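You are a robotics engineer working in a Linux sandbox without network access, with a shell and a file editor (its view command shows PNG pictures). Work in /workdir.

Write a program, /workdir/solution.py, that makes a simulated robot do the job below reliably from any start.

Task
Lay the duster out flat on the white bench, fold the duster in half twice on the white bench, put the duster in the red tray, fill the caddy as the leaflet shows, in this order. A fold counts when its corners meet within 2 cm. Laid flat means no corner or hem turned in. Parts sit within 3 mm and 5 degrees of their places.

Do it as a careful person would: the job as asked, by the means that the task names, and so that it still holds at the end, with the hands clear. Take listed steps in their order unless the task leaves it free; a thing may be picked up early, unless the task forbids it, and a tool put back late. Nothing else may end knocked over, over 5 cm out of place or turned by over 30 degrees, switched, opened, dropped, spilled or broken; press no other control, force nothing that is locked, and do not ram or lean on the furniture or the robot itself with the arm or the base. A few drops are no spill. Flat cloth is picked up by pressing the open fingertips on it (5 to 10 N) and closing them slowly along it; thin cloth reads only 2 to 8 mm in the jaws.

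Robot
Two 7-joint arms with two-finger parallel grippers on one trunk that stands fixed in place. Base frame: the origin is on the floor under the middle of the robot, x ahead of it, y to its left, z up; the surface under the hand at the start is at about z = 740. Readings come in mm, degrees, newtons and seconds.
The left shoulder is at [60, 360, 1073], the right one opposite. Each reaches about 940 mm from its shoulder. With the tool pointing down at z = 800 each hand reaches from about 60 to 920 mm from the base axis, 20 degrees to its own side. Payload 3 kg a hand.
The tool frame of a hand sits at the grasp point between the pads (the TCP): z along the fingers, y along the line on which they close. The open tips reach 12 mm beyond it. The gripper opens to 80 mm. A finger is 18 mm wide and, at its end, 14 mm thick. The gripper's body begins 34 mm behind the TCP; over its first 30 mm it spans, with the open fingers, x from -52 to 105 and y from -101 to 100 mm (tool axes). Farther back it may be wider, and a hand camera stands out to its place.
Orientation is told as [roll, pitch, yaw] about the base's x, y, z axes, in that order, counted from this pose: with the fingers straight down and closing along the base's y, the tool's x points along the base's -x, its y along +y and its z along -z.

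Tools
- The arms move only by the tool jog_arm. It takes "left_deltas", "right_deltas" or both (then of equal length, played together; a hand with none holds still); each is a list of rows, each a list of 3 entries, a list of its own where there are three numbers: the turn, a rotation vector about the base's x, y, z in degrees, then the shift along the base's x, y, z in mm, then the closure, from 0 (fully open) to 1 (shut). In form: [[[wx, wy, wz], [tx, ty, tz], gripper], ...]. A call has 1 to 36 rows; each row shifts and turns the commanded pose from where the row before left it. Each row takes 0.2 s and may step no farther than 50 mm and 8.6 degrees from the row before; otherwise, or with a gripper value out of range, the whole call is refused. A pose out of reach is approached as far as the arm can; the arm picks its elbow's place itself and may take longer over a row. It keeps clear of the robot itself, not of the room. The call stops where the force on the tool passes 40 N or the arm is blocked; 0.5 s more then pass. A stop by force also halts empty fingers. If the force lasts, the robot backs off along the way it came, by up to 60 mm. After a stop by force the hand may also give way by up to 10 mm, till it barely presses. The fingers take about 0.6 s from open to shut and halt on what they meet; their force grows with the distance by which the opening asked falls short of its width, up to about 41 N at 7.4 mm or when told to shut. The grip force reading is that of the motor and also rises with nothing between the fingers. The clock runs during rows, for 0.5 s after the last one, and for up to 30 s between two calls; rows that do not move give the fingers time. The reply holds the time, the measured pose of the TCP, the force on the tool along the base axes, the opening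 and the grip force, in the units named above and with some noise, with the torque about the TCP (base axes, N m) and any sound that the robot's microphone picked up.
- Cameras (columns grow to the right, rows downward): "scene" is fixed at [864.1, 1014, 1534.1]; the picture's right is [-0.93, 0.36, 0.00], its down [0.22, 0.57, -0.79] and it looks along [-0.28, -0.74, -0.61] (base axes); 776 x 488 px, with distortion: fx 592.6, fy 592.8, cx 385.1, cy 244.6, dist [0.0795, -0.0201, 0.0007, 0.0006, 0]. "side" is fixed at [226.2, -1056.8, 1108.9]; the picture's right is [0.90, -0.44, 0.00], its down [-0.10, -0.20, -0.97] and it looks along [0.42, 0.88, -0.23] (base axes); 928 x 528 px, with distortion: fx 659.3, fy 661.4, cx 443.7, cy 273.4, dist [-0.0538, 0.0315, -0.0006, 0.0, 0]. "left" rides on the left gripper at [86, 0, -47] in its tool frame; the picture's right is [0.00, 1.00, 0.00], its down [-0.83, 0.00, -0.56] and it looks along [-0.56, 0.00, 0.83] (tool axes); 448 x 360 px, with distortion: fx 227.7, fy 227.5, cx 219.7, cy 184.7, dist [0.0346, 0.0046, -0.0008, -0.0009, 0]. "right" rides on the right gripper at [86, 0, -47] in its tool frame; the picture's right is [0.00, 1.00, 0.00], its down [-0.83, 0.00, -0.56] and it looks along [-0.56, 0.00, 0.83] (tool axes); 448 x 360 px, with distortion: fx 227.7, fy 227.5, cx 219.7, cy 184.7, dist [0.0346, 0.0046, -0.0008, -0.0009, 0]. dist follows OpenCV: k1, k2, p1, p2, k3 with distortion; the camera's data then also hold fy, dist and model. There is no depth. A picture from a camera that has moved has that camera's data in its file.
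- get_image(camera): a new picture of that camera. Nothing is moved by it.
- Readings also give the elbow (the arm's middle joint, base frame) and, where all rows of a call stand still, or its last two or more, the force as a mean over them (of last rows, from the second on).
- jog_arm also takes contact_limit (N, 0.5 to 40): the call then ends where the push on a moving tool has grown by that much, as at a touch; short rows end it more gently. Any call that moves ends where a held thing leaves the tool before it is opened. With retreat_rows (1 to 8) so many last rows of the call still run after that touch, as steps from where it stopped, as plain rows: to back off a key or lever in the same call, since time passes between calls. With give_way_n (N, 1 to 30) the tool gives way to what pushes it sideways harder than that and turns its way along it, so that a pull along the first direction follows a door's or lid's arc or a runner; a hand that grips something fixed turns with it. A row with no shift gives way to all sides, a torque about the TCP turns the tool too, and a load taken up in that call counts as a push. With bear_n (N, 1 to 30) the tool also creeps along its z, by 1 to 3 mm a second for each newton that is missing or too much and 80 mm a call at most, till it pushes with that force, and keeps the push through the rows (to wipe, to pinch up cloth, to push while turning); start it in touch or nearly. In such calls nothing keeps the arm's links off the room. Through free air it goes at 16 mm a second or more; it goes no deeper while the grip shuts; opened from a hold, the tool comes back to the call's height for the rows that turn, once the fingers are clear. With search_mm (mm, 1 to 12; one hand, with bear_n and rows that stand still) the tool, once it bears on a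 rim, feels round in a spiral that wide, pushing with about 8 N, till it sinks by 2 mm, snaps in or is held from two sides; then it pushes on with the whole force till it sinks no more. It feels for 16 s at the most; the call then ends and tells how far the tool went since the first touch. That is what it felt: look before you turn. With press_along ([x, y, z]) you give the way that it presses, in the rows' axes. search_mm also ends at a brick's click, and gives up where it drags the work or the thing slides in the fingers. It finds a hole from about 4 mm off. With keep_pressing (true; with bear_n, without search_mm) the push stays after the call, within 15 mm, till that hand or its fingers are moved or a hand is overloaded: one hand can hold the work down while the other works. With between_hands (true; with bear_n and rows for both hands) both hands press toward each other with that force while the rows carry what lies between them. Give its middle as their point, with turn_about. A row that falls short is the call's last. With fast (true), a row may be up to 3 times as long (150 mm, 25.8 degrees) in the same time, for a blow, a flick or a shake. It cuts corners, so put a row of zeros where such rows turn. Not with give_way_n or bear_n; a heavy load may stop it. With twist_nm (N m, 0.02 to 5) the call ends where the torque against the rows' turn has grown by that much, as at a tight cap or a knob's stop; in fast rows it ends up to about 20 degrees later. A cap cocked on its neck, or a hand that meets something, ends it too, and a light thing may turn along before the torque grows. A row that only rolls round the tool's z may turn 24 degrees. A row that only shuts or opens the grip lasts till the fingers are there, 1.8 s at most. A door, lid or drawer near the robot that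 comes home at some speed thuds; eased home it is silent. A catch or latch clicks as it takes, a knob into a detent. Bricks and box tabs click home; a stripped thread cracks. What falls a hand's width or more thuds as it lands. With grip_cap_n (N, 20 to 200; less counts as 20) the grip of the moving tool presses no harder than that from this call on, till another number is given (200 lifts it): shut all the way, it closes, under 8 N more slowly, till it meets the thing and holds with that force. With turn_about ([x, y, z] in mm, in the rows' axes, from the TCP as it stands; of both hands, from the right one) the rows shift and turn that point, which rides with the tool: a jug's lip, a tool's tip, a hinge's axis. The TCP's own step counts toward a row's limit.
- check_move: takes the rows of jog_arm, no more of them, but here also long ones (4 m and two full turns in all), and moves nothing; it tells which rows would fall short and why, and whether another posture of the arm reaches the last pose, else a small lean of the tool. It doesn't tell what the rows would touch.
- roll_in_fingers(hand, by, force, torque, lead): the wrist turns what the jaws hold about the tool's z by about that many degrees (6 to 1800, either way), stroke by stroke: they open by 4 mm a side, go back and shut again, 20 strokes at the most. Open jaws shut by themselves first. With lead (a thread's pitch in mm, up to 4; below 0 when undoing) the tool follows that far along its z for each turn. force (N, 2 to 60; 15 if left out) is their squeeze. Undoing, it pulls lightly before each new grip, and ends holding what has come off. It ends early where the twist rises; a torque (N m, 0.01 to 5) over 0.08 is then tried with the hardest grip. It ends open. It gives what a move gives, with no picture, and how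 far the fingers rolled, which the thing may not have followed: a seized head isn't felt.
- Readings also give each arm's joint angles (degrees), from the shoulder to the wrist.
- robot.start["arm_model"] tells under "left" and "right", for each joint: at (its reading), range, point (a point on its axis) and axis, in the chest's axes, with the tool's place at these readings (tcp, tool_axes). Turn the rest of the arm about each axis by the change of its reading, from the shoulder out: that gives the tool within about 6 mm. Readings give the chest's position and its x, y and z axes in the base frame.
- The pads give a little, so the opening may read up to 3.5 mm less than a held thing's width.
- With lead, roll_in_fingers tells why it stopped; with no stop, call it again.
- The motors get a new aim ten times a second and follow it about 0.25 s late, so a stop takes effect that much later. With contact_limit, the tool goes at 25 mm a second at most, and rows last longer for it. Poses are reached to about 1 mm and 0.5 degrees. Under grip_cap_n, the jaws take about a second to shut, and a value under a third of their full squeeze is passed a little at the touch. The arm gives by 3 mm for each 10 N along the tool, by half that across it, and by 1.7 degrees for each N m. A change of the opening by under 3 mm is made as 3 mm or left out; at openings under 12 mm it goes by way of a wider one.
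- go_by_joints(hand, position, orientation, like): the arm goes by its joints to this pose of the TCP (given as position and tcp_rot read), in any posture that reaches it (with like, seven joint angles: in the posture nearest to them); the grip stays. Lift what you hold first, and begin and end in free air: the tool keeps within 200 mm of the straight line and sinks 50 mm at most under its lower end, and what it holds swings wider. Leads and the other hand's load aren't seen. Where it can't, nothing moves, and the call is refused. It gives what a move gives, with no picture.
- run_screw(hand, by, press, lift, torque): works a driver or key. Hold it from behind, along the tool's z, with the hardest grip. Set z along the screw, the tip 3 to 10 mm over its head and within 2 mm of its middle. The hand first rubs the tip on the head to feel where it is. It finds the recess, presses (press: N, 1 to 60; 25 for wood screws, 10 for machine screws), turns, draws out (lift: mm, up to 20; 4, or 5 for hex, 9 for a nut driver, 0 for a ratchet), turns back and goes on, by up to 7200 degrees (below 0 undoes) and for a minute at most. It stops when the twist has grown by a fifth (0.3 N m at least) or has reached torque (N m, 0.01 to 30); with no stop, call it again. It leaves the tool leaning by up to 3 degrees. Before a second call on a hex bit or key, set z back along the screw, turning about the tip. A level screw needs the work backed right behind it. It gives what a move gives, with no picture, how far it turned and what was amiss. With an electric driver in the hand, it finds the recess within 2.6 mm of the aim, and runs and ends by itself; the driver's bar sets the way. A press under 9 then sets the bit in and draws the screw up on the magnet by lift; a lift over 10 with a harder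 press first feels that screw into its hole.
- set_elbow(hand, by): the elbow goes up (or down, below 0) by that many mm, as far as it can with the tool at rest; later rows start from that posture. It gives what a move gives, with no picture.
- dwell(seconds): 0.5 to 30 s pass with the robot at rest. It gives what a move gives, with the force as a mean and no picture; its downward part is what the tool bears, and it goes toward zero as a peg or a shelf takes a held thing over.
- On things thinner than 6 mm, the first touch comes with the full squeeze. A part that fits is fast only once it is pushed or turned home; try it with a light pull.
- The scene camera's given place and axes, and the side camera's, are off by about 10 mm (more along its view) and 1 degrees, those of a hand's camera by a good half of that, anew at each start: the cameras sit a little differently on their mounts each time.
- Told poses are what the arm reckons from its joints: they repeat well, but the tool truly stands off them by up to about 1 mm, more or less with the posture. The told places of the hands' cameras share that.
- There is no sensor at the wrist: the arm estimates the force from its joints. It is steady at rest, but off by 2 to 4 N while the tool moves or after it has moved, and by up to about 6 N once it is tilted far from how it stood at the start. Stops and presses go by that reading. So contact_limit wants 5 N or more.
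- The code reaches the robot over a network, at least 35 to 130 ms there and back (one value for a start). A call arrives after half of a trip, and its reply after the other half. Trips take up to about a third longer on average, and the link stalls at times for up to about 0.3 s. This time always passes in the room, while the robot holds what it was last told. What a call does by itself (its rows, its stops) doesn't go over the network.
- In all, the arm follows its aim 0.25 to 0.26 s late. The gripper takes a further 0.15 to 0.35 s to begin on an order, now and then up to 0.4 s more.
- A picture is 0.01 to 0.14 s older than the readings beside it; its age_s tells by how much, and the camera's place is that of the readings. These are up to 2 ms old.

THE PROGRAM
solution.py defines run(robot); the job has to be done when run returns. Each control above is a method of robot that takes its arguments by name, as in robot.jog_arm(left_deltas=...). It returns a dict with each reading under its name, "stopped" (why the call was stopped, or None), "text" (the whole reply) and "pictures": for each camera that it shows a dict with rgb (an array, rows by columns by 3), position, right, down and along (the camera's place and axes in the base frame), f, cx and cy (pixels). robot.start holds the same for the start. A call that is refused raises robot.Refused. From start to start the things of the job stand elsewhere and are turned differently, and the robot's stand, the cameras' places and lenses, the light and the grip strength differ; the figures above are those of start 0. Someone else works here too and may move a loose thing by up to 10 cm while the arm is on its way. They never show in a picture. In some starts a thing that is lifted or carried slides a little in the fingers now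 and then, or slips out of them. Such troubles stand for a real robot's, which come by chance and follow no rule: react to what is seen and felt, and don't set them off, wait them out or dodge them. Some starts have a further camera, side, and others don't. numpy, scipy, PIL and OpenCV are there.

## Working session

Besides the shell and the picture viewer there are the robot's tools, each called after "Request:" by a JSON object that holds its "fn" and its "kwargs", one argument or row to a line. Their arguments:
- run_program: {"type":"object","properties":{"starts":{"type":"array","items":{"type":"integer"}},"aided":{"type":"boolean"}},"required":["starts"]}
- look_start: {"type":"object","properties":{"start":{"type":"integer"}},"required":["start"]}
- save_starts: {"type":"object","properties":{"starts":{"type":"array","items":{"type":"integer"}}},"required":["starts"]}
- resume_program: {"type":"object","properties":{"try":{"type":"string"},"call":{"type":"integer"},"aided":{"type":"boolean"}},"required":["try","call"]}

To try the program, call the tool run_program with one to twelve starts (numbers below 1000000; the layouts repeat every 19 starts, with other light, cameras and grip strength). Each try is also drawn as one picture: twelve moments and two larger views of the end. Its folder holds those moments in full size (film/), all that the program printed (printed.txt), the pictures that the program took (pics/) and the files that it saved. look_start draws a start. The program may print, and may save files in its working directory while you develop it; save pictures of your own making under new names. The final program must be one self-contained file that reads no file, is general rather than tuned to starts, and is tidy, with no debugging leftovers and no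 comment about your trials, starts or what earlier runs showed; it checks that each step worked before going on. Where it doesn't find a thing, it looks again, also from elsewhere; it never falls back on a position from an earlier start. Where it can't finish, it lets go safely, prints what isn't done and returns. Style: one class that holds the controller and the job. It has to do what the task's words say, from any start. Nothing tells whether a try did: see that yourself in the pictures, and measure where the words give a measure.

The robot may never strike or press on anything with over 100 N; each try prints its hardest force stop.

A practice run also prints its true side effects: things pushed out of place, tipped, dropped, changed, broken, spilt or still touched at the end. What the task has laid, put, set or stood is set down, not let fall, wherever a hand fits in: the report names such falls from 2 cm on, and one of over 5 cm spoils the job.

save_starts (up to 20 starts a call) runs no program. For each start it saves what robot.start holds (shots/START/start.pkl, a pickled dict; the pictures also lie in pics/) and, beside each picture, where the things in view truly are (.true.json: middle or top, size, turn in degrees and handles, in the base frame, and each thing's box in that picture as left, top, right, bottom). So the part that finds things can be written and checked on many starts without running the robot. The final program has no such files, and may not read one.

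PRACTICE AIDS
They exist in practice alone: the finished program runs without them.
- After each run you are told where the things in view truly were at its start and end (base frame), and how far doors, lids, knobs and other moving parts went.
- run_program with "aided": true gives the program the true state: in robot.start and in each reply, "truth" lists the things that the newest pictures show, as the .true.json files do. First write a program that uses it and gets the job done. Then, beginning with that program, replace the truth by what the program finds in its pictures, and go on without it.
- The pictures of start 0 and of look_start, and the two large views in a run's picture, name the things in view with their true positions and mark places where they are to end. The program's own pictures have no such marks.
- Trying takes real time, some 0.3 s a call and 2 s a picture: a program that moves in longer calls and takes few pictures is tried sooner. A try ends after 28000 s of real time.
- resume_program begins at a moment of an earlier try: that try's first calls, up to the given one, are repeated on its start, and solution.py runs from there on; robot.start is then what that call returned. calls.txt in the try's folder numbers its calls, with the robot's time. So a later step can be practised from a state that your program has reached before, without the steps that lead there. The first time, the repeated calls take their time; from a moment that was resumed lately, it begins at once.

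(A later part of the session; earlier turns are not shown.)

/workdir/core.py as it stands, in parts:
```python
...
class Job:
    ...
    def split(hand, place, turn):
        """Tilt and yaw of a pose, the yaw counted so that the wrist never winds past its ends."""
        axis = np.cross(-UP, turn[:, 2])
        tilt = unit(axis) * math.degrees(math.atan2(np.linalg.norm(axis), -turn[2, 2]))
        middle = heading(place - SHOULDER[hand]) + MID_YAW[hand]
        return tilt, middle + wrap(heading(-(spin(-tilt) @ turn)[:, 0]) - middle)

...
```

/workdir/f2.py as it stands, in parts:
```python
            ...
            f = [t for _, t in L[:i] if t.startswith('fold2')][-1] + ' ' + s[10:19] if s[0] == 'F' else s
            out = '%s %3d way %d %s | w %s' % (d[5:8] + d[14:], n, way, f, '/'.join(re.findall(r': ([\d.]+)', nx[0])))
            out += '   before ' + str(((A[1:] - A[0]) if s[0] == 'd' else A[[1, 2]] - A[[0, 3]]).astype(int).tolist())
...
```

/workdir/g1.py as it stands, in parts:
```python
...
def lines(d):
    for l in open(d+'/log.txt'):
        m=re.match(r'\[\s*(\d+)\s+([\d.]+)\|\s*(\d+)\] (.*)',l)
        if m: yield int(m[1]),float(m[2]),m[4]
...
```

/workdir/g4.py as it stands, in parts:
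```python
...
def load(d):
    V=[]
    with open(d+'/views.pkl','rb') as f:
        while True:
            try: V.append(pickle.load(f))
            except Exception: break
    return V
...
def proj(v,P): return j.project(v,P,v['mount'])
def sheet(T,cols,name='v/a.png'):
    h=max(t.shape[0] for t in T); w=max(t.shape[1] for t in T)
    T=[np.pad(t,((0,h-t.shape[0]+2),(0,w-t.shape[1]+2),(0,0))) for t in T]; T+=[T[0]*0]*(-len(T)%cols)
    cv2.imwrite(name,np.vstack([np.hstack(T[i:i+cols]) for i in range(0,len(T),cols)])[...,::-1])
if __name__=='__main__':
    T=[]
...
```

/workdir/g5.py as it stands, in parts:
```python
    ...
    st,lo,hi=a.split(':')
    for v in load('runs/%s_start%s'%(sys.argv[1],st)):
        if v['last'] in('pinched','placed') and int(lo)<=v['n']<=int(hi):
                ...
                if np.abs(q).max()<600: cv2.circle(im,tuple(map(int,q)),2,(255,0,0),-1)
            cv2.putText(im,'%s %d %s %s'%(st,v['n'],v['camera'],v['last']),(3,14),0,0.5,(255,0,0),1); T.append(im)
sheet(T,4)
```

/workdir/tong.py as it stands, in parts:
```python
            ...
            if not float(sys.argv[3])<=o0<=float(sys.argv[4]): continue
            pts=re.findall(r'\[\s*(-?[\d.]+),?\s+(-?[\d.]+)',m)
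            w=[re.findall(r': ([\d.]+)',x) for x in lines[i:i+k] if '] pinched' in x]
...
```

```bash
cd /workdir; cat > g7.py <<'E'
import sys,glob,ast,re,numpy as np
from g1 import lines
for d in sorted(glob.glob('runs/%s_*'%sys.argv[1])):
    L=list(lines(d)); st=d.split('start')[1]; out=''; 
    for i,(n,t,s) in enumerate(L):
        if s.startswith('zone'): out+=s+'\n   '
        if s.startswith('spread'): out+=' %d:%s'%(t,s[8:11])
        if s.startswith('DO'): out+={'hem':'H','edge':'E','ends':'F'}[s.split()[1]]+('34' if ', 34)' in s else '')
        if s.startswith('draw_out'): out+='D'
        if s.startswith('pinched'):
            w=list(ast.literal_eval(s[8:s.index('}')+1]).values())
            if min(w)<0.8: out+='x'
            elif "['" in s[s.index('}'):] and max(w)>3.05: out+='t'
        if s.startswith('set_down'): out+='!'
        if s.startswith('smooth'): out+='s'
        if s.startswith('square'): out+='q'
        if s.startswith('NOFOLD'): out+=' NOFOLD'
        if s.startswith('FOLDING'): out+=' %d:FOLD%s'%(t,s[8])
        if s.startswith('VERDICT') and s.endswith(' 0'): out+='(%s)\n   '%s.split()[5]
        if s.startswith('draw_in'): out+=' %d:IN'%t
    print(st,out,L[-1][:2])
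E
python3 g7.py 048; tail -30 runs/048_start104/log.txt | cut -c1-260
```

```text
100 zone [ 593. -173.    0.] parking [ 955. -491.    0.]
    93:.22D 126:.29D 159:.40Fx 190:.40Fx 221:.41Fx 252:.42F 290:.51Hx 310:.49E 340:.89Hx 360:.87Hx 380:.85Hx 402:.83H 431:.86Hx 451:.83Hx 471:.83H 509:.87H 544:.90Hx 567:.87H 596:.89H 626:.90Hx 652:.87H 681:.89Hssq NOFOLD 760:.01Hxsssq 850:FOLD0ss(5)
    NOFOLD 936:.49Fx 969:.49F 1015:.35D 1047:.42D 1079:.51F 1111:.79H 1140:.91H 1168:.95Hss 1234:.97Hs 1286:FOLD0ss(51)
    1353:.45F 1391:.33D 1422:.39F 1462:.54Esssqq 1545:.94Hxsq (822, 1590.2)
102 zone [ 520. -241.    0.] parking [ 864. -494.    0.]
    53:.29D 83:.31F 125:.47F 162:.44Et 194:.75Hx 215:.73H 250:.89Hx 271:.85H 300:.88Hs 357:.95Hsq 421:FOLD0ss(7)
    508:FOLD1 530:.47F 571:.66Hqq 635:FOLD0ss(64)
    699:.48H34x 719:.48Hx 739:.48H34x 759:.47H34x 785:.47Ex 805:.48Hx 826:.49D 854:.46F 886:.68H 918:.74Hsssq 1035:.99Hxsss 1123:FOLD0ss(54)
    1190:.45H34 1224:.45F 1261:.35D 1300:.43D 1330:.40F 1359:.54H34x 1383:.53H34 1415:.87Hx 1435:.86Hs 1485:FOLD0ss(36)
    1546:.50Hs 1592:FOLD0 (850, 1600.9)
103 zone [ 592. -176.    0.] parking [ 955. -394.    0.]
    120:.19D 151:.40Dx 169:.39D 199:.36F 232:.47E 263:.45Et 291:.43D 321:.36D 349:.35Fs 399:FOLD0ss(16)
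    462:.48H34 494:.83Hx 516:.82Hss NOFOLD 576:.97H 609:FOLD0ss(22)
    671:.51H34 701:.89Hx 723:.86H 751:.90H 785:FOLD0ss(13)
    878:FOLD1 901:FOLD1s(75)
    944:.25D 974:.30Dx 992:.30D 1022:.52Fsss 1106:.94Hssq 1195:FOLD0ss(19)
    1277:FOLD1 1302:FOLD1 1324:FOLD1 1346:.45F 1387:.62E 1428:.85H 1461:.87Hs 1522:FOLD0ss(13)
    1605:FOLD1 (860, 1625.9)
104 zone [ 489. -253.    0.] parking [ 815. -494.    0.]
    66:.25D 106:.28Dx 123:.28D 154:.37Fss 207:.11 214:.11 221:.11 228:.11 235:.12 242:.11 249:.12 255:.12 261:.11 268:.11 275:.11 281:.11 287:.11 294:.11 300:.11 306:.11 313:.11 319:.12 326:.11 333:.11 340:.11 347:.11 354:.11 360:.11 367:.11 373:.11 379:.11 385:.11 392:.11 398:.11 404:.11 411:.11 417:.12 424:.11 430:.12 437:.12 443:.11 450:.11 456:.11 463:.11 469:.11 476:.11 483:.11 490:.11 496:.11 503:.11 509:.11 516:.11 523:.11 530:.11 537:.11 543:.11 550:.11 556:.11 562:.11 569:.11 575:.11 582:.11 589:.11 596:.11 (3688, 596.1)
105 zone [ 593. -174.    0.] parking [ 955. -494.    0.]
    125:.27Dx 141:.28D 174:.26D 203:.39Fx 229:.39Fx 253:.39F 297:.34D 326:.24D 357:.38F 395:.53Ex 414:.51E 443:.84Hq NOFOLD 490:.00Hxss 548:.97Hss 606:FOLD0ss(33)
    662:.50H 689:.53E 721:.56D 753:.48D 784:.40F 829:.51E 862:.66H 901:.66H 929:.69D 950:.67D 982:.35D 1013:.34Fx 1038:.34Fx 1065:.34D 1099:.25F 1135:.47Esssss 1241:.97H 1267:FOLD0ss(17)
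    1350:FOLD1s(8)
    1435:IND 1524:.16D (845, 1540.8)
106 zone [ 544. -236.    0.] parking [ 916. -442.    0.]
    55:.31Dx 75:.30Dx 97:.30D 128:.28D 156:.35F 204:.32D 233:.37F 264:.88F 300:.47Et 334:.86H 374:.88H 404:.85H 446:.88Hx 478:.87Hss 543:FOLD0ss(11)
    621:FOLD1s(27)
    731:IND 808:.15D 848:.17D 878:.36F 910:.61Hsss NOFOLD 997:.98Hs 1049:FOLD0s(16)
    1125:FOLD1 1148:.48F 1191:.65H 1225:.89Hs 1267:FOLD0ss(5)
    1354:FOLD1 1376:FOLD1 1400:FOLD1 1422:FOLD1 1447:.46Et 1475:.48Et 1500:.48D 1532:.30F (789, 1544.3)
110 zone [ 543. -220.    0.] parking [ 915. -495.    0.]
    56:.22D 102:.32D 138:.33F 176:.64Et 199:.64Esssq 293:FOLD0ss(11)
    374:FOLD1 396:.48Fx 431:.47Fx 458:.47F 498:.33D 528:.32D 559:.28D 591:.25D 622:.32D 660:.25D 690:.52F 727:.73Ess 793:FOLD0ss(17)
    879:FOLD1s(12)
    969:IN(13)
    (655, 1232.0)
112 zone [ 491. -300.    0.] parking [ 817. -494.    0.]
    51:.27D 83:.34Dx 104:.33D 132:.29F 164:.63H 194:.88H NOFOLD 224:.00H 256:.87H 294:.90Hsss 378:.99Hxssssq 496:FOLD0ss(20)
    559:.50H34 593:.51Et 617:.49D 647:.40D 676:.44F 704:.84Hss 786:FOLD0xss 847:.97Hss 913:FOLD0ss(12)
    996:FOLD1 1019:FOLD1 1043:FOLD1 1067:FOLD1 1089:.47H34 1118:.51F 1158:.43F 1195:.40D 1245:.49D 1271:.32F 1302:.65Hsssssq 1433:.98Hs 1483:FOLD0ss(24)
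    1544:.50Hx 1566:.50Et 1585:.49D (852, 1592.0)
113 zone [ 594. -172.    0.] parking [ 955. -491.    0.]
    89:.25D 118:.29Dx 135:.29Dx 152:.29D 187:.30F 221:.25D 253:.39F 284:.47H34 314:.85H 346:.85Hx 378:.83H! 419:.30Dx 435:.31D 468:.39D 498:.35F 530:.63H! 568:.29D 600:.36D 630:.38F 667:.33D 699:.30D 728:.38F 760:.39Et 781:.36D 816:.35D 849:.36F 880:.37D 910:.49D 941:.36Fx 971:.35D 1004:.28F 1040:.46Et 1064:.45Ess 1137:.97Hsssss 1246:FOLD0ss(11)
    1319:FOLD1 1342:FOLD1 1363:FOLD1 1384:FOLD1s(27)
    1478:IN (798, 1495.1)
95 zone [ 520. -211.    0.] parking [ 864. -394.    0.]
    55:.25D 84:.30D 129:.28F 168:.71Hssq 249:FOLD0ss(12)
    332:FOLD1 353:FOLD1s(9)
    457:IN(7)
    (392, 716.6)
97 zone [ 520. -265.    0.] parking [ 865. -494.    0.]
    52:.20D 82:.25D 112:.31D 141:.31F 182:.43Fx 211:.45F 248:.49Es 296:FOLD0ss(10)
    378:FOLD1 402:.48Es 454:FOLD0ss(23)
    512:.50Ex 536:.50Es NOFOLD 582:.97Hssqq 676:FOLD0ss(19)
    755:FOLD1 777:.48F 817:.64Hsss 894:.96Hs 941:FOLD0ss(10)
    1023:FOLD1! 1069:.34D 1100:.37D 1130:.24F 1160:.35D 1188:.38D 1217:.33F 1253:.36D 1280:.28D 1312:.28F 1344:.45Hx 1368:.42E 1398:.63Ex 1425:.63Hs (786, 1473.0)
98 zone [ 544. -259.    0.] parking [ 916. -493.    0.]
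    72:.22D 102:.28Dx 118:.28D 145:.41F 183:.87Hs 237:FOLD0ss(15)
    302:.50H34 330:.51E 366:.83H 398:FOLD0ss(20)
    469:.50H34 497:.51Ht 517:.52D 550:.30D 586:.34F 618:.46E 649:.88Hs 704:FOLD0ss(9)
    788:FOLD1s(7)
    883:IN(10)
    (999, 1950.7)
[3664 589.4|3883] NOREACH right hand would fall short: row 1, 2 (row 1: joint 4 at its end (1 is at the shoulder); short by 165.0 mm and 17.0 degrees; another posture of the arm reaches the last p
[3665 589.4|3883] NOREACH right hand would fall short: row 1, 2 (row 1: joint 4 at its end (1 is at the shoulder); short by 167.0 mm and 20.0 degrees; another posture of the arm reaches the last p
[3666 589.4|3883] NOREACH right hand would fall short: row 1, 2 (row 1: joint 4 at its end (1 is at the shoulder); short by 166.0 mm and 16.0 degrees; another posture of the arm reaches the last p
[3667 589.4|3884] NOREACH right hand would fall short: row 1, 2 (row 1: joint 4 at its end (1 is at the shoulder); short by 168.0 mm and 8.0 degrees; another posture of the arm reaches the last po
[3668 595.3|3884] SHORT {'left': ([421.0, 230.0, 1079.0], [421.0, 230.0, 1079.0]), 'right': ([317.0, -409.0, 789.0], [317.0, -409.0, 900.0])} ['row 1 (row 1: joint 4 at its end (1 is at the shoulder); short by 37.0 mm and 0.0 degrees)']
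[3668 595.3|3884] left joints [12.0, -30.0, 7.0, 147.0, 4.0, 63.0, -74.0]
[3668 595.3|3884] right joints [-46.0, 5.0, 22.0, 174.0, -47.0, 4.0, -81.0]
[3669 596.1|3885] SHORT {'left': ([421.0, 230.0, 1079.0], [420.0, 230.0, 1080.0]), 'right': ([317.0, -409.0, 789.0], [419.0, -332.0, 1132.0])} ['row 1 (row 1: joint 4 at its end (1 is at the shoulder); short by 24.0 mm and 7.0 degrees)']
[3670 596.1|3888] TRUE [[622, -417, 741], [314, -403, 741], [294, -85, 746], [608, -99, 749]] top 759.0 open 0.93
[3670 596.1|3888] sheet [[294, -386], [423, -430], [414, -323], [336, -242]] folds 0 [-197. -226. -221. -183.] [13.9 11.5 51.8 31.3] shear -70 creases 46
[3670 596.1|3888] spread 0.11 stale 60 draws 0 fumbles 0
[3671 596.1|3888] NOREACH right hand would fall short: row 1, 2, 3 (row 1: joint 4 at its end (1 is at the shoulder); short by 152.0 mm and 5.0 degrees; another posture of the arm reaches the last
[3672 596.1|3888] NOREACH right hand would fall short: row 1, 2, 3 (row 1: joint 4 at its end (1 is at the shoulder); short by 151.0 mm and 19.0 degrees; another posture of the arm reaches the las
[3673 596.1|3889] NOREACH right hand would fall short: row 1, 2, 3 (row 1: joint 4 at its end (1 is at the shoulder); short by 152.0 mm and 12.0 degrees; another posture of the arm reaches the las
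[3674 596.1|3889] NOREACH right hand would fall short: row 1, 2, 3 (row 1: joint 4 at its end (1 is at the shoulder); short by 152.0 mm and 13.0 degrees; another posture of the arm reaches the las
[3675 596.1|3890] NOREACH right hand would fall short: row 1, 2, 3 (row 1: joint 4 at its end (1 is at the shoulder); short by 152.0 mm and 4.0 degrees; another posture of the arm reaches the last
[3676 596.1|3890] NOREACH right hand would fall short: row 1, 2, 3 (row 1: joint 4 at its end (1 is at the shoulder); short by 151.0 mm and 24.0 degrees; another posture of the arm reaches the las
[3677 596.1|3890] NOREACH right hand would fall short: row 1, 2, 3 (row 1: joint 4 at its end (1 is at the shoulder); short by 152.0 mm and 23.0 degrees; another posture of the arm reaches the las
[3678 596.1|3891] NOREACH right hand would fall short: row 1, 2, 3 (row 1: joint 4 at its end (1 is at the shoulder); short by 151.0 mm and 33.0 degrees; another posture of the arm reaches the las
[3679 596.1|3892] NOREACH right hand would fall short: row 1, 2, 3, 4, 5, 6 (row 1: the arm would meet the robot's body; short by 38.0 mm and 36.0 degrees; another posture of the arm reaches the l
[3680 596.1|3893] NOREACH right hand would fall short: row 1, 2, 3 (row 1: joint 4 at its end (1 is at the shoulder); short by 153.0 mm and 31.0 degrees; another posture of the arm reaches the las
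[3681 596.1|3894] NOREACH right hand would fall short: row 1, 2, 3, 4, 5 (row 1: the arm would meet the robot's body; short by 51.0 mm and 46.0 degrees; another posture of the arm reaches the last
[3682 596.1|3896] NOREACH right hand would fall short: row 1, 2, 3, 4, 5 (row 1: the arm would meet the robot's body; short by 51.0 mm and 42.0 degrees; another posture of the arm reaches the last
[3683 596.1|3897] NOREACH right hand would fall short: row 1, 2, 3, 4, 5 (row 1: the arm would meet the robot's body; short by 51.0 mm and 40.0 degrees; another posture of the arm reaches the last
[3684 596.1|3898] NOREACH right hand would fall short: row 1, 2, 3, 4, 5 (row 1: the arm would meet the robot's body; short by 51.0 mm and 38.0 degrees; another posture of the arm reaches the last
[3685 596.1|3899] NOREACH right hand would fall short: row 1, 2, 3, 4 (row 1: joint 4 at its end (1 is at the shoulder); short by 103.0 mm and 24.0 degrees; another posture of the arm reaches the 
[3686 596.1|3899] NOREACH right hand would fall short: row 1, 2, 3, 4 (row 1: the arm would meet the robot's body; short by 102.0 mm and 31.0 degrees; another posture of the arm reaches the last p
[3687 596.1|3900] NOREACH right hand would fall short: row 1, 2, 3, 4 (row 1: joint 4 at its end (1 is at the shoulder); short by 100.0 mm and 36.0 degrees; another posture of the arm reaches the 
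[3688 596.1|3902] NOREACH right hand would fall short: row 1, 2, 3, 4, 5 (row 1: the arm would meet the robot's body; short by 51.0 mm and 46.0 degrees; another posture of the arm reaches the last
[3688 596.1|3902] END TimeUp()
```

```bash
cd /workdir; cat src/d_survey.py src/g_caddy.py
```

```text
    # ---------------------------------------------------------------- the survey

    def look(self, **aims):
        """Takes each named hand to its (target, side, distance, slant) and returns the hands' pictures in turn."""
        self.move({h: [self.risen(h, 980), self.aim(at(spot, BENCH), ray(out), distance, slant) + (0.0,)]
                   for h, (spot, out, distance, slant) in aims.items()}, rest=1)
        return [self.picture(h) for h in aims]

    def bench_area(self, margin):
        """The lowest and highest x and y on the bench, less a margin; generous while its edges aren't known."""
        if self.right_edge is None:
            return (300, -650), (960, 650)
        low = np.array([self.near_edge, self.right_edge])
        return low + margin, low + (BENCH_DEPTH - margin, BENCH_WIDTH - margin)

    def hunt_caddy(self, views):
        """The caddy's rough pose, from these pictures or from further ones."""
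        latest = views
        for spot in ((520, 300), (620, 100), (620, 480), (450, 480), (450, 50), None):
            pose, score = self.search(latest, CADDY, *self.bench_area(60), 16)
            self.note('hunt', pose.round(), round(score, 2))
            if score > 0.38:
                return pose
            if spot is not None:
                latest = [self.look(left=(spot, out, 520, 10))[0] for out in (180, 120)]
                views += latest
        raise GiveUp('the caddy was not found')

    def part_stations(self):
        x = self.near_edge + 150
        return [((x, 140), 130, 400, 15), ((x, 440), 200, 400, 15), ((x + 70, 280), 180, 500, 0)]

    def caddy_stations(self, caddy):
        return [(caddy, 260, 340, 10), (caddy - 80 * AHEAD, 90, 390, 20), (caddy, 10, 370, 0)]

    def fit_caddy(self, views, pose, hand=None):
        pose = self.search(views, CADDY, pose - 40, pose + 41, 10)[0]
        pose, agreement = self.settle(views, CADDY, pose, (12, 6, 3, 2), hand)
        self.things['caddy'] = CADDY, self.label_side(views, pose)
        self.note('caddy', pose.round(1), agreement.round(2), self.mount['left'].round(1))

    def survey(self):
        """Finds everything on the bench and works out how the hands' cameras truly sit."""
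        self.move({h: self.risen(h, 1100) for h in HANDS})
        left, _ = self.look(left=((520, 280), 180, 500, 0), right=((540, -330), 180, 500, 0))
        tray, right = self.see_tray((540, -330), 500.0)
        left, right = [left], [right]

        def look_on(*stations):
            for pair in zip(*stations):
                for views, view in zip((left, right), self.look(**dict(zip(HANDS, pair)))):
                    views.append(view)

        self.near_edge = tray[0] - self.bench_edge(right, tray, -AHEAD)
        look_on(self.part_stations(), [(tray - 170 * ACROSS, 180, 420, 0), (tray + 210 * ACROSS, 180, 440, 0)])
        self.right_edge = tray[1] - self.bench_edge(right, tray, -ACROSS)
        caddy = self.hunt_caddy(left)
        look_on(self.caddy_stations(caddy), [(tray, 180, 300, 0), (tray + 40 * ACROSS, 330, 400, 5), (tray, 270, 330, 10)])
        self.fit_caddy(left, caddy, 'left')
        tray, agreement = self.settle(right, TRAY, tray, (12, 6, 3, 2), 'right')
        self.things['tray'] = TRAY, tray
        self.near_edge = tray[0] - self.bench_edge(right, tray, -AHEAD)
        self.right_edge = tray[1] - self.bench_edge(right, tray, -ACROSS)
        self.note('tray', tray.round(1), agreement.round(2), self.mount['right'].round(1), 'edges', round(self.near_edge), round(self.right_edge))
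        pose, score = self.search(left, LEAFLET, (self.near_edge + 300, -150), (self.near_edge + BENCH_DEPTH, 600), 8)
        if score > 0.3:
            self.things['leaflet'] = LEAFLET, pose
        heap = self.patch(right[2], self.yellow, 2.0)
        heap = self.see_duster(np.array([self.near_edge + 250, 0, 0])) if heap is None else heap
        self.find_parts(left, list(PARTS), heap)
        return heap

    def blanked(self, view, heap):
        """The picture with the heaped duster painted over, since its colour is near the brush's."""
        bulk = np.vstack([heap[::8] + BENCH * UP, heap[::8] * 0.8 + heap.mean(0) * 0.2 + (BENCH + 55) * UP])
        cover = cv2.convexHull(self.project(view, bulk).astype(np.int32))
        return dict(view, tones=cv2.fillConvexPoly(view['tones'].copy(), cover, (0, 0, 0)))

    def find_parts(self, views, names, heap=None):
        """Finds these parts, the clearest first; one that is faint or may have fallen is looked at from close by."""
        for name in names:
            self.things.pop(name, None)

        def best(name, pictures):
            if name == 'brush' and heap is not None:
                pictures = [self.blanked(view, heap) for view in pictures]
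            low, high = self.bench_area(8)
            return max(((thing,) + self.search(pictures, thing, low + (0, 300), high - (150, 0), 6, self.skins())
                        for thing in [UPRIGHT[name]] + LYING[name] * (self.misses[name] > 0)), key=lambda find: find[2])

        found = {name: best(name, views) for name in names}
        for name in sorted(names, key=lambda n: -found[n][2]):
            thing, pose, score = found[name]
            if np.linalg.norm(self.skins()[:, :2] - pose[:2], axis=1).min() < 14:
                thing, pose, score = best(name, views)
            seen = views
            for spot in [pose] + [(self.near_edge + x, y) for x, y in ((150, 140), (150, 440), (200, -100))]:
                if score > 0.3 and (seen is not views or not self.misses[name]):
                    break
                seen = [self.look(left=(spot, out, 330, 22))[0] for out in (150, 260)]
                thing, pose, score = best(name, seen)
            self.note('part', name, thing['upright'], pose.round(), round(found[name][2], 2), round(score, 2), self.probe(name, pose))
            if score > 0.25:
                self.things[name] = thing, self.settle(seen, thing, pose)[0]

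    # ---------------------------------------------------------------- the tray

    def see_tray(self, near=None, distance=400.0):
        """Looks down on the tray, from elsewhere too if it isn't at `near`; returns its pose and the picture."""
        near = self.things['tray'][1] if near is None else near
        others = [(560, -330), (820, -450), (560, -50), (450, -480)]
        for tries in range(8):
            view = self.look(right=(near, 180, distance, np.clip((near[0] - 620) / 9, 0, 36)))[0]
            outline = self.patch(view, self.red, TRAY['height'])
            if outline is None:
                near, distance = others[tries % len(others)], 500.0
                continue
            near, sides, yaw = cv2.minAreaRect(outline[:, :2].astype(np.float32))
            self.note('see_tray', np.round(near), np.round(sides), round(yaw))
            if np.abs(np.subtract(sides, TRAY['girth'])).max() < 28:
                pose = self.settle([view], TRAY, np.r_[near, wrap(yaw, 90)], (8, 4, 2))[0]
                self.things['tray'] = TRAY, pose
                self.note('tray', pose.round(1), self.probe('tray', pose))
                return pose, view
            distance = 500.0
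        raise GiveUp('the red tray was not found')

    def slide_tray(self, goal):
        """Takes the tray by its rim, away from the duster, and slides it to `goal`, in stages if no one hold reaches."""
        for _ in range(6):
            tray, view = self.see_tray()
            if gap(tray, goal) < 16:
                return
            holds, duster = [], self.patch(view, self.yellow, 14.0)
            for side in range(0, 360, 90):
                outward = ray(tray[2] + side)
                place = at(tray, BENCH + 23) + outward * 121
                turn = facing(self.out_for('right', place, outward))
                for share in np.arange(1, 0.2, -0.1):
                    travel = at(goal[:2] - tray[:2], 0) * share
                    if all(300 < gap(p, SHOULDER['right']) < 778 for p in (place, place + travel)):
                        crowded = 0 if duster is None else max(0.0, self.depth_in(duster, place) + 30) / 12
                        holds.append((share + 0.2 * abs(unit(travel) @ outward) - crowded, place, turn, travel))
                        break
            for _, place, turn, travel in sorted(holds, key=lambda hold: -hold[0]):
                down = [(at(place, 900), turn, 0.72), (at(place, BENCH + 46),)]
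                along = [(place + travel + UP,)]
                if not self.reachable({'right': down + along}):
                    continue
                if self.move({'right': down}) and self.move({'right': (place,)}, 6, contact_limit=8):
                    self.jaws({'right': 0})
                    if 1.5 < self.width('right') < 9:
                        self.tray_home = tray if self.tray_home is None else self.tray_home
                        self.move({'right': along}, 30)
                        self.things['tray'] = TRAY, tray + at(self.place('right') - place, 0)
                    self.jaws({'right': 20})
                self.shift({'right': 60 * UP})
                break
        raise GiveUp('the tray could not be slid to its place')

    # ---------------------------------------------------------------- filling the caddy

    def pocket(self, name):
        caddy = self.things['caddy'][1]
        return np.r_[posed(at(POCKETS[name], 0), caddy)[:2], caddy[2]]

    def see_parts(self, loose, heap=None):
        """Looks over the caddy and the parts afresh; returns those that aren't in their pockets."""
        views = [self.look(left=station)[0] for station in self.part_stations()]
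        caddy = self.hunt_caddy(views)
        views += [self.look(left=station)[0] for station in self.caddy_stations(caddy)]
        self.fit_caddy(views, caddy)
        seated = {name: self.likeness(views[-3:], SEATED[name]['marks'], self.pocket(name)[None])[0] for name in PARTS}
        self.note('seated', {n: (n not in loose, round(float(s), 2)) for n, s in seated.items()})
        loose = [name for name in PARTS if seated[name] < (0.42 if name in loose and self.misses[name] else 1 if name in loose else 0.12)]
        for name in set(PARTS) - set(loose):
            self.things[name] = SEATED[name], self.pocket(name)
        self.find_parts(views, loose, heap)
        return loose

    def room(self, place, turn, opening, points):
        """The worth of a pose of the left hand: its clearance, less a little for a wound wrist."""
        if not self.in_range('left', place, turn):
            return -10.0
        return min(self.clearance(place, turn, opening, points, 3), 14) - max(0, self.wound('left', place, turn) - 80) / 12

    def free_spot(self, name):
        """The roomiest place for a part on the bench, well to the left of where the duster is worked on."""
        spots = np.array([(self.near_edge + x, y, 0) for x in range(70, 281, 30) for y in np.arange(self.zone[1] + 320, self.right_edge + BENCH_WIDTH - 70, 30)])
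        spots = spots[[330 < gap(spot, SHOULDER['left']) < 680 for spot in spots]]
        room = cKDTree(self.skins(name)[:, :2]).query(spots[:, :2])[0]
        return spots[np.argmax(np.minimum(room, 130) - np.linalg.norm(spots[:, :2] - self.things[name][1][:2], axis=1) / 50)]

    def grips(self, name, goal):
        """Ways to take a part and set it down at `goal`, the roomiest first: the hand's side at each, and its lean."""
        part, pose = self.things[name]
        points, height = self.skins(name), BENCH + part['height'] - 11
        takes = range(0, 360, 15) if part['round'] else pose[2] + np.array([90, 270])
        puts = range(0, 360, 15) if part['round'] else goal[2] + np.array([90, 270])
        found = []
        for lean in (0, 10, -10, 20, -20, 28, -28):
            taking = {a: self.room(at(pose, height), facing(ray(a), lean), part['neck'] + 22, points) for a in takes}
            putting = {a: self.room(at(goal, height + FLOOR), facing(ray(a), lean), part['neck'] + 9, points) for a in puts}
            found += [(min(taking[a], putting[b]) + (taking[a] + putting[b]) / 8 - abs(lean) / 10 - abs(wrap(a - b)) / 120, a, b, lean)
                      for a in takes for b in puts if min(taking[a], putting[b]) > 1]
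        return sorted(found, reverse=True)

    def fallen_grips(self, name):
        """Ways to lift a fallen part and stand it on a free spot or, failing that, to lay it there turned to suit the hand."""
        part, pose = self.things[name]
        points, head = self.skins(name), spin(pose[2] * UP) @ part['turn'] @ UP
        opening = np.ptp(posed(part['hull'], pose) @ np.cross(UP, head)) + 22
        spot, found = self.free_spot(name), []
        for reach, lean, side in product((part['height'] - 14, part['height'] * 0.6), (50, 40, 20, 0, -20, -40), (1, -1)):
            place = posed(part['origin'], pose) + head * reach
            place, turn = at(place, max(place[2], BENCH + 17)), facing(head * side, lean * side)
            taking, stands = self.room(place, turn, opening, points), lean >= 40
            for bearing in range(0, 360, 30) if stands else [225 - heading(head)]:
                put = at(spot, BENCH + reach) if stands else at(spot, place[2])
                put_turn = spin(bearing * UP) @ spin(90 * stands * np.cross(head, UP)) @ turn
                least = min(taking, self.room(put, put_turn, opening, points)) if taking > 1 else 0
                if least > 1:
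                    found.append((min(least, 8) + 6 * stands + reach / 40 - abs(wrap(bearing)) / 100, place, turn, put, put_turn, opening))
        return sorted(found, key=lambda grip: -grip[0])

    def stand_up(self, grips):
        """Lifts a fallen part by the first of these grips that the arm can make, and sets it down again."""
        for _, place, turn, put, put_turn, opening in grips[:12] + grips[12::6]:
            down = [(at(place, 960), turn, 1 - opening / 80), (place + 40 * UP,)]
            over = [(at(place, 960),), (at(put, 960), put_turn), (put + 18 * UP,)]
            if self.reachable({'left': down + [(place,)] + over}):
                break
        else:
            return
        self.note('stand_up', place.round(), turn[:, 2].round(2), put.round(), put_turn[:, 2].round(2))
        if self.move({'left': [self.risen('left', 960)] + down}) and self.move({'left': (place,)}, 6, contact_limit=8):
            self.jaws({'left': 0})
            self.note('gripped', self.width('left'))
            if self.holds('left') and not self.move({'left': over}, 25) and self.holds('left'):
                self.move({'left': [self.risen('left', 960), down[0][:2], (place + 18 * UP,)]}, 25)
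            if self.holds('left'):
                self.shift({'left': -32 * UP}, step=3, contact_limit=6)
        self.jaws({'left': opening})
        self.move({'left': self.risen('left', 960)}, 20)
        self.move({'left': REST['left']})

    def headroom(self, name, start, end):
        """How high a part's foot has to be to pass over what stands between two places."""
        points = self.skins(name, 'leaflet')
        path = np.linspace(start[:2], end[:2], 40)
        near = cKDTree(path).query(points[:, :2])[0] < PARTS[name]['girth'] / 2 + 22
        return points[near, 2].max(initial=BENCH) + 18

    def take(self, name, side, lean):
        """Looks at a part from just over it and grips it; tells whether that worked."""
        part, pose = self.things[name]
        height, opening = BENCH + part['height'] - 11, part['neck'] + 22
        self.move({'left': [self.risen('left', 900), (at(pose, 910), facing(ray(side), lean), 0.0)]})
        self.move({'left': (at(pose, max(height + 62, 885)),)}, rest=1)
        views = [self.picture('left')]
        rough, score = self.search(views, part, pose - 12, pose + 12, 3)
        fine, agreement = self.settle(views, part, pose if gap(rough, pose) < 5 else rough, (8, 5, 3))
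        self.note('take', name, side, lean, round(score, 2), (fine - pose).round(1), agreement.round(2), self.probe(name, fine))
        if score < 0.12:
            return False
        side += 0 if part['round'] else wrap(fine[2] - pose[2], 180)
        self.things[name] = part, fine
        if not (self.move({'left': (at(fine, height + 30), facing(ray(side), lean), 1 - opening / 80)}, 20) and
                self.move({'left': (at(fine, height),)}, 6, contact_limit=8)):
            return False
        self.jaws({'left': 0})
        self.note('gripped', self.width('left'), self.now['left_wrist_force'])
        return abs(self.width('left') - part['neck']) < 6

    def seat(self, name, side, lean):
        """Lowers the held part into its pocket, feeling for the opening if it meets the rim; tells whether it went in."""
        floor = BENCH + PARTS[name]['height'] - 11 + FLOOR
        depth = RIM - FLOOR
        if not self.move({'left': (at(self.pocket(name), floor + depth + 6), facing(ray(side), lean))}, 12, contact_limit=8, rest=2) and not self.holds('left'):
            return False
        bias = float(np.clip(self.now['left_wrist_force'][2], -5, 5))
        if not self.move({'left': (at(self.pocket(name), floor + depth - 10),)}, 2.5, contact_limit=5) and self.holds('left'):
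            self.jog({'left': [[[0, 0, 0], [0, 0, 0], 1.0]] * 3}, bear_n=9 + bias, search_mm=5, press_along=[0, 0, -1])
            self.note('searched', (self.place('left') - at(self.pocket(name), floor)).round(1), self.now['text'][:200])
        if self.holds('left') and self.place('left')[2] < floor + depth - 6:
            self.move({'left': (at(self.place('left'), floor - 4),)}, 3, contact_limit=6)
        self.note('seat', name, (self.place('left') - at(self.pocket(name), floor)).round(1), self.now['left_wrist_force'], self.width('left'))
        return self.holds('left') and self.place('left')[2] < floor + 13

    def release(self, name):
        self.jaws({'left': PARTS[name]['neck'] + 9})
        self.move({'left': [(self.place('left') + 25 * UP,), self.risen('left', 900)]}, 20)

    def next_part(self, loose):
        """The part to take next, with its grips: the first of the leaflet's present row that leaves the hand room."""
        choices = []
        for name in loose:
            grips = [] if name not in self.things else self.grips(name, self.pocket(name)) if self.things[name][0]['upright'] else self.fallen_grips(name)
            if grips:
                choices.append((min(grips[0][0], 9) - 20 * (POCKETS[name][1] < 0) - 3 * self.misses[name], name, grips))
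                if choices[-1][0] in (9, -11):
                    break
        return max(choices, key=lambda choice: choice[0], default=(0, None, []))[1:]

    def fetch(self, name, grips, goal):
        """Takes a part by the first of these grips that the arm can make and holds it over `goal`; returns that grip, or None."""
        pose, hold = self.things[name][1], PARTS[name]['height'] - 11
        level = max(self.headroom(name, pose, goal) + hold, BENCH + hold + RIM + 30, 885)
        for _, take, put, lean in grips[:60:5]:
            if self.reachable({'left': [(at(pose, 910), facing(ray(take), lean)), (at(pose, BENCH + hold),), (at(pose, level),),
                                        (at(goal, level), facing(ray(put), lean)), (at(goal, BENCH + hold),)]}):
                break
        else:
            return None
        if not self.take(name, take, lean):
            self.jaws({'left': min(80, max(self.width('left'), PARTS[name]['neck'] + 22))})
            self.move({'left': self.risen('left', 900)}, 20)
            return None
        if self.move({'left': [self.risen('left', level), (at(goal, level), facing(ray(put), lean))]}, 30, rest=1):
            return take, put, lean
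        self.stand(name, self.things[name][1], take, lean)
        return None

    def stand(self, name, spot, side, lean):
        """Sets the held part down on the bench and lets it go."""
        hold = PARTS[name]['height'] - 11
        if self.holds('left'):
            level = max(self.headroom(name, self.place('left'), spot) + hold, BENCH + hold + RIM + 30)
            self.move({'left': [self.risen('left', level), (at(spot, level), facing(ray(side), lean)), (at(spot, BENCH + hold + 16),)]}, 30)
            self.move({'left': (at(spot, BENCH + hold - 3),)}, 3, contact_limit=6)
        self.release(name)

    def set_aside(self, name):
        """Moves a part to a free spot; tells whether that worked."""
        spot = self.free_spot(name)
        grip = self.fetch(name, self.grips(name, spot), spot)
        self.note('ASIDE', name, spot.round(), grip)
        if grip is None:
            return False
        self.stand(name, spot, *grip[1:])
        self.things[name] = UPRIGHT[name], spot
        return True

    def clear_zone(self, heap):
        """Sets aside the parts that stand where the duster and the hands need room."""
        for _ in range(10):
            edges = {name: posed(thing['skin'], pose)[:, 1].min() for name, (thing, pose) in self.things.items() if name in PARTS}
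            close = sorted((name for name in edges if edges[name] < self.zone[1] + 280), key=lambda name: edges[name] + 100 * self.misses[name])
            if not close:
                return
            if not self.things[close[0]][0]['upright']:
                self.stand_up(self.fallen_grips(close[0]))
            elif self.set_aside(close[0]):
                continue
            self.misses[close[0]] += 1
            self.see_parts(list(PARTS), heap)

    def put_in(self, name, grips):
        """Moves one part from the bench into its pocket; tells whether that worked."""
        grip = self.fetch(name, grips, self.pocket(name))
        if grip is None:
            return False
        (take, put, lean), caddy = grip, self.things['caddy'][1]
        fine, agreement = self.settle([self.picture('left')], CADDY, caddy, (6, 3, 2))
        self.note('caddy', put, (fine - caddy).round(1), agreement.round(2), self.probe('caddy', fine), self.probe('pocket', name, fine))
        if agreement[0] > 0.4:
            self.things['caddy'] = CADDY, fine
            if self.seat(name, put + fine[2] - caddy[2], lean):
                self.release(name)
                self.things[name] = SEATED[name], self.pocket(name)
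                return True
        self.stand(name, self.things[name][1], take, lean)
        return False

    def fill_caddy(self):
        """Sets the parts in their pockets in the leaflet's order, looking everything over after a mishap and at the end."""
        self.move({'right': [self.risen('right', 950), REST['right']]})
        loose, fresh = list(PARTS), False
        while True:
            self.unwind('left')
            if not (fresh and loose):
                loose = self.see_parts(loose)
            if not loose:
                return
            hopeful = [name for name in loose if self.misses[name] < 7]
            if not hopeful:
                raise GiveUp('not in the caddy: ' + ', '.join(loose))
            name, grips = self.next_part(hopeful)
            upright = name is not None and self.things[name][0]['upright']
            fresh = upright and self.put_in(name, grips)
            if name is not None and not upright:
                self.stand_up(grips)
            self.note('PUT', name, upright, fresh, grips[0][0] if grips else None)
            for tried in [name] if name else hopeful:
                self.misses[tried] += 0.5 if fresh else 1 if name else 2
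            if fresh:
                loose.remove(name)
```

```bash
cd /workdir; cat > g8.py <<'E'
import sys,ast,re
from g4 import *
from g1 import lines
def rect(v,cx,cy,w=560,h=560,s=0.5,z=742):
    u,r=np.meshgrid(np.arange(int(w*s)),np.arange(int(h*s)))
    P=np.stack([cx+h/2-r/s,cy+w/2-u/s,np.full(u.shape,z)],-1)
    im=cv2.remap(v['rgb'],proj(v,P).astype(np.float32),None,cv2.INTER_CUBIC)
    f=lambda p:(int((cy+w/2-p[1])*s),int((cx+h/2-p[0])*s))
    return im,f
if __name__=='__main__':
    T=[]
    for a in sys.argv[3:]:
        st,lo,hi=a.split(':'); d='runs/%s_start%s'%(sys.argv[1],st); V={v['n']:v for v in load(d)}; L=list(lines(d))
        for i,(n,t,s) in enumerate(L):
            if s.startswith('TRUE') and int(lo)<=t<=int(hi) and n in V:
                c=np.array(ast.literal_eval(s[5:s.index(' top')]),float); m=(c.max(0)+c.min(0))/2
                im,f=rect(V[n],m[0],m[1],480,480,0.47)
                for p in c: cv2.circle(im,f(p),2,(255,0,0),-1)
                lab=''
                for _,_,x in L[i+1:]:
                    if x.startswith('TRUE'): break
                    if x.startswith('DO'):
                        lab+=x.split()[1]+' '+x.split()[-1]
                        for e in ast.literal_eval(x[x.index('['):x.index(' lean')]): cv2.circle(im,f(e[0]),5,(0,0,255),1)
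                    if x.startswith('draw_out'): lab+='D'; cv2.circle(im,f([float(q) for q in re.findall(r'-?[\d.]+',x)]),5,(0,0,255),1)
                    if x.startswith('smooth'): lab+='s'
                    if x.startswith('FOLDING'): lab+='FOLD'
                    if x.startswith('pinched'): lab+=' '+'/'.join(re.findall(r': ([\d.]+)',x))
                cv2.putText(im,'%s %d %s'%(st,t,lab),(2,11),0,0.4,(255,0,0),1); T.append(im)
    sheet(T,int(sys.argv[2]))
E
python3 g8.py 048 8 100:335:700 102:190:360 106:260:480 103:700:780
```

```text
(no output)
```

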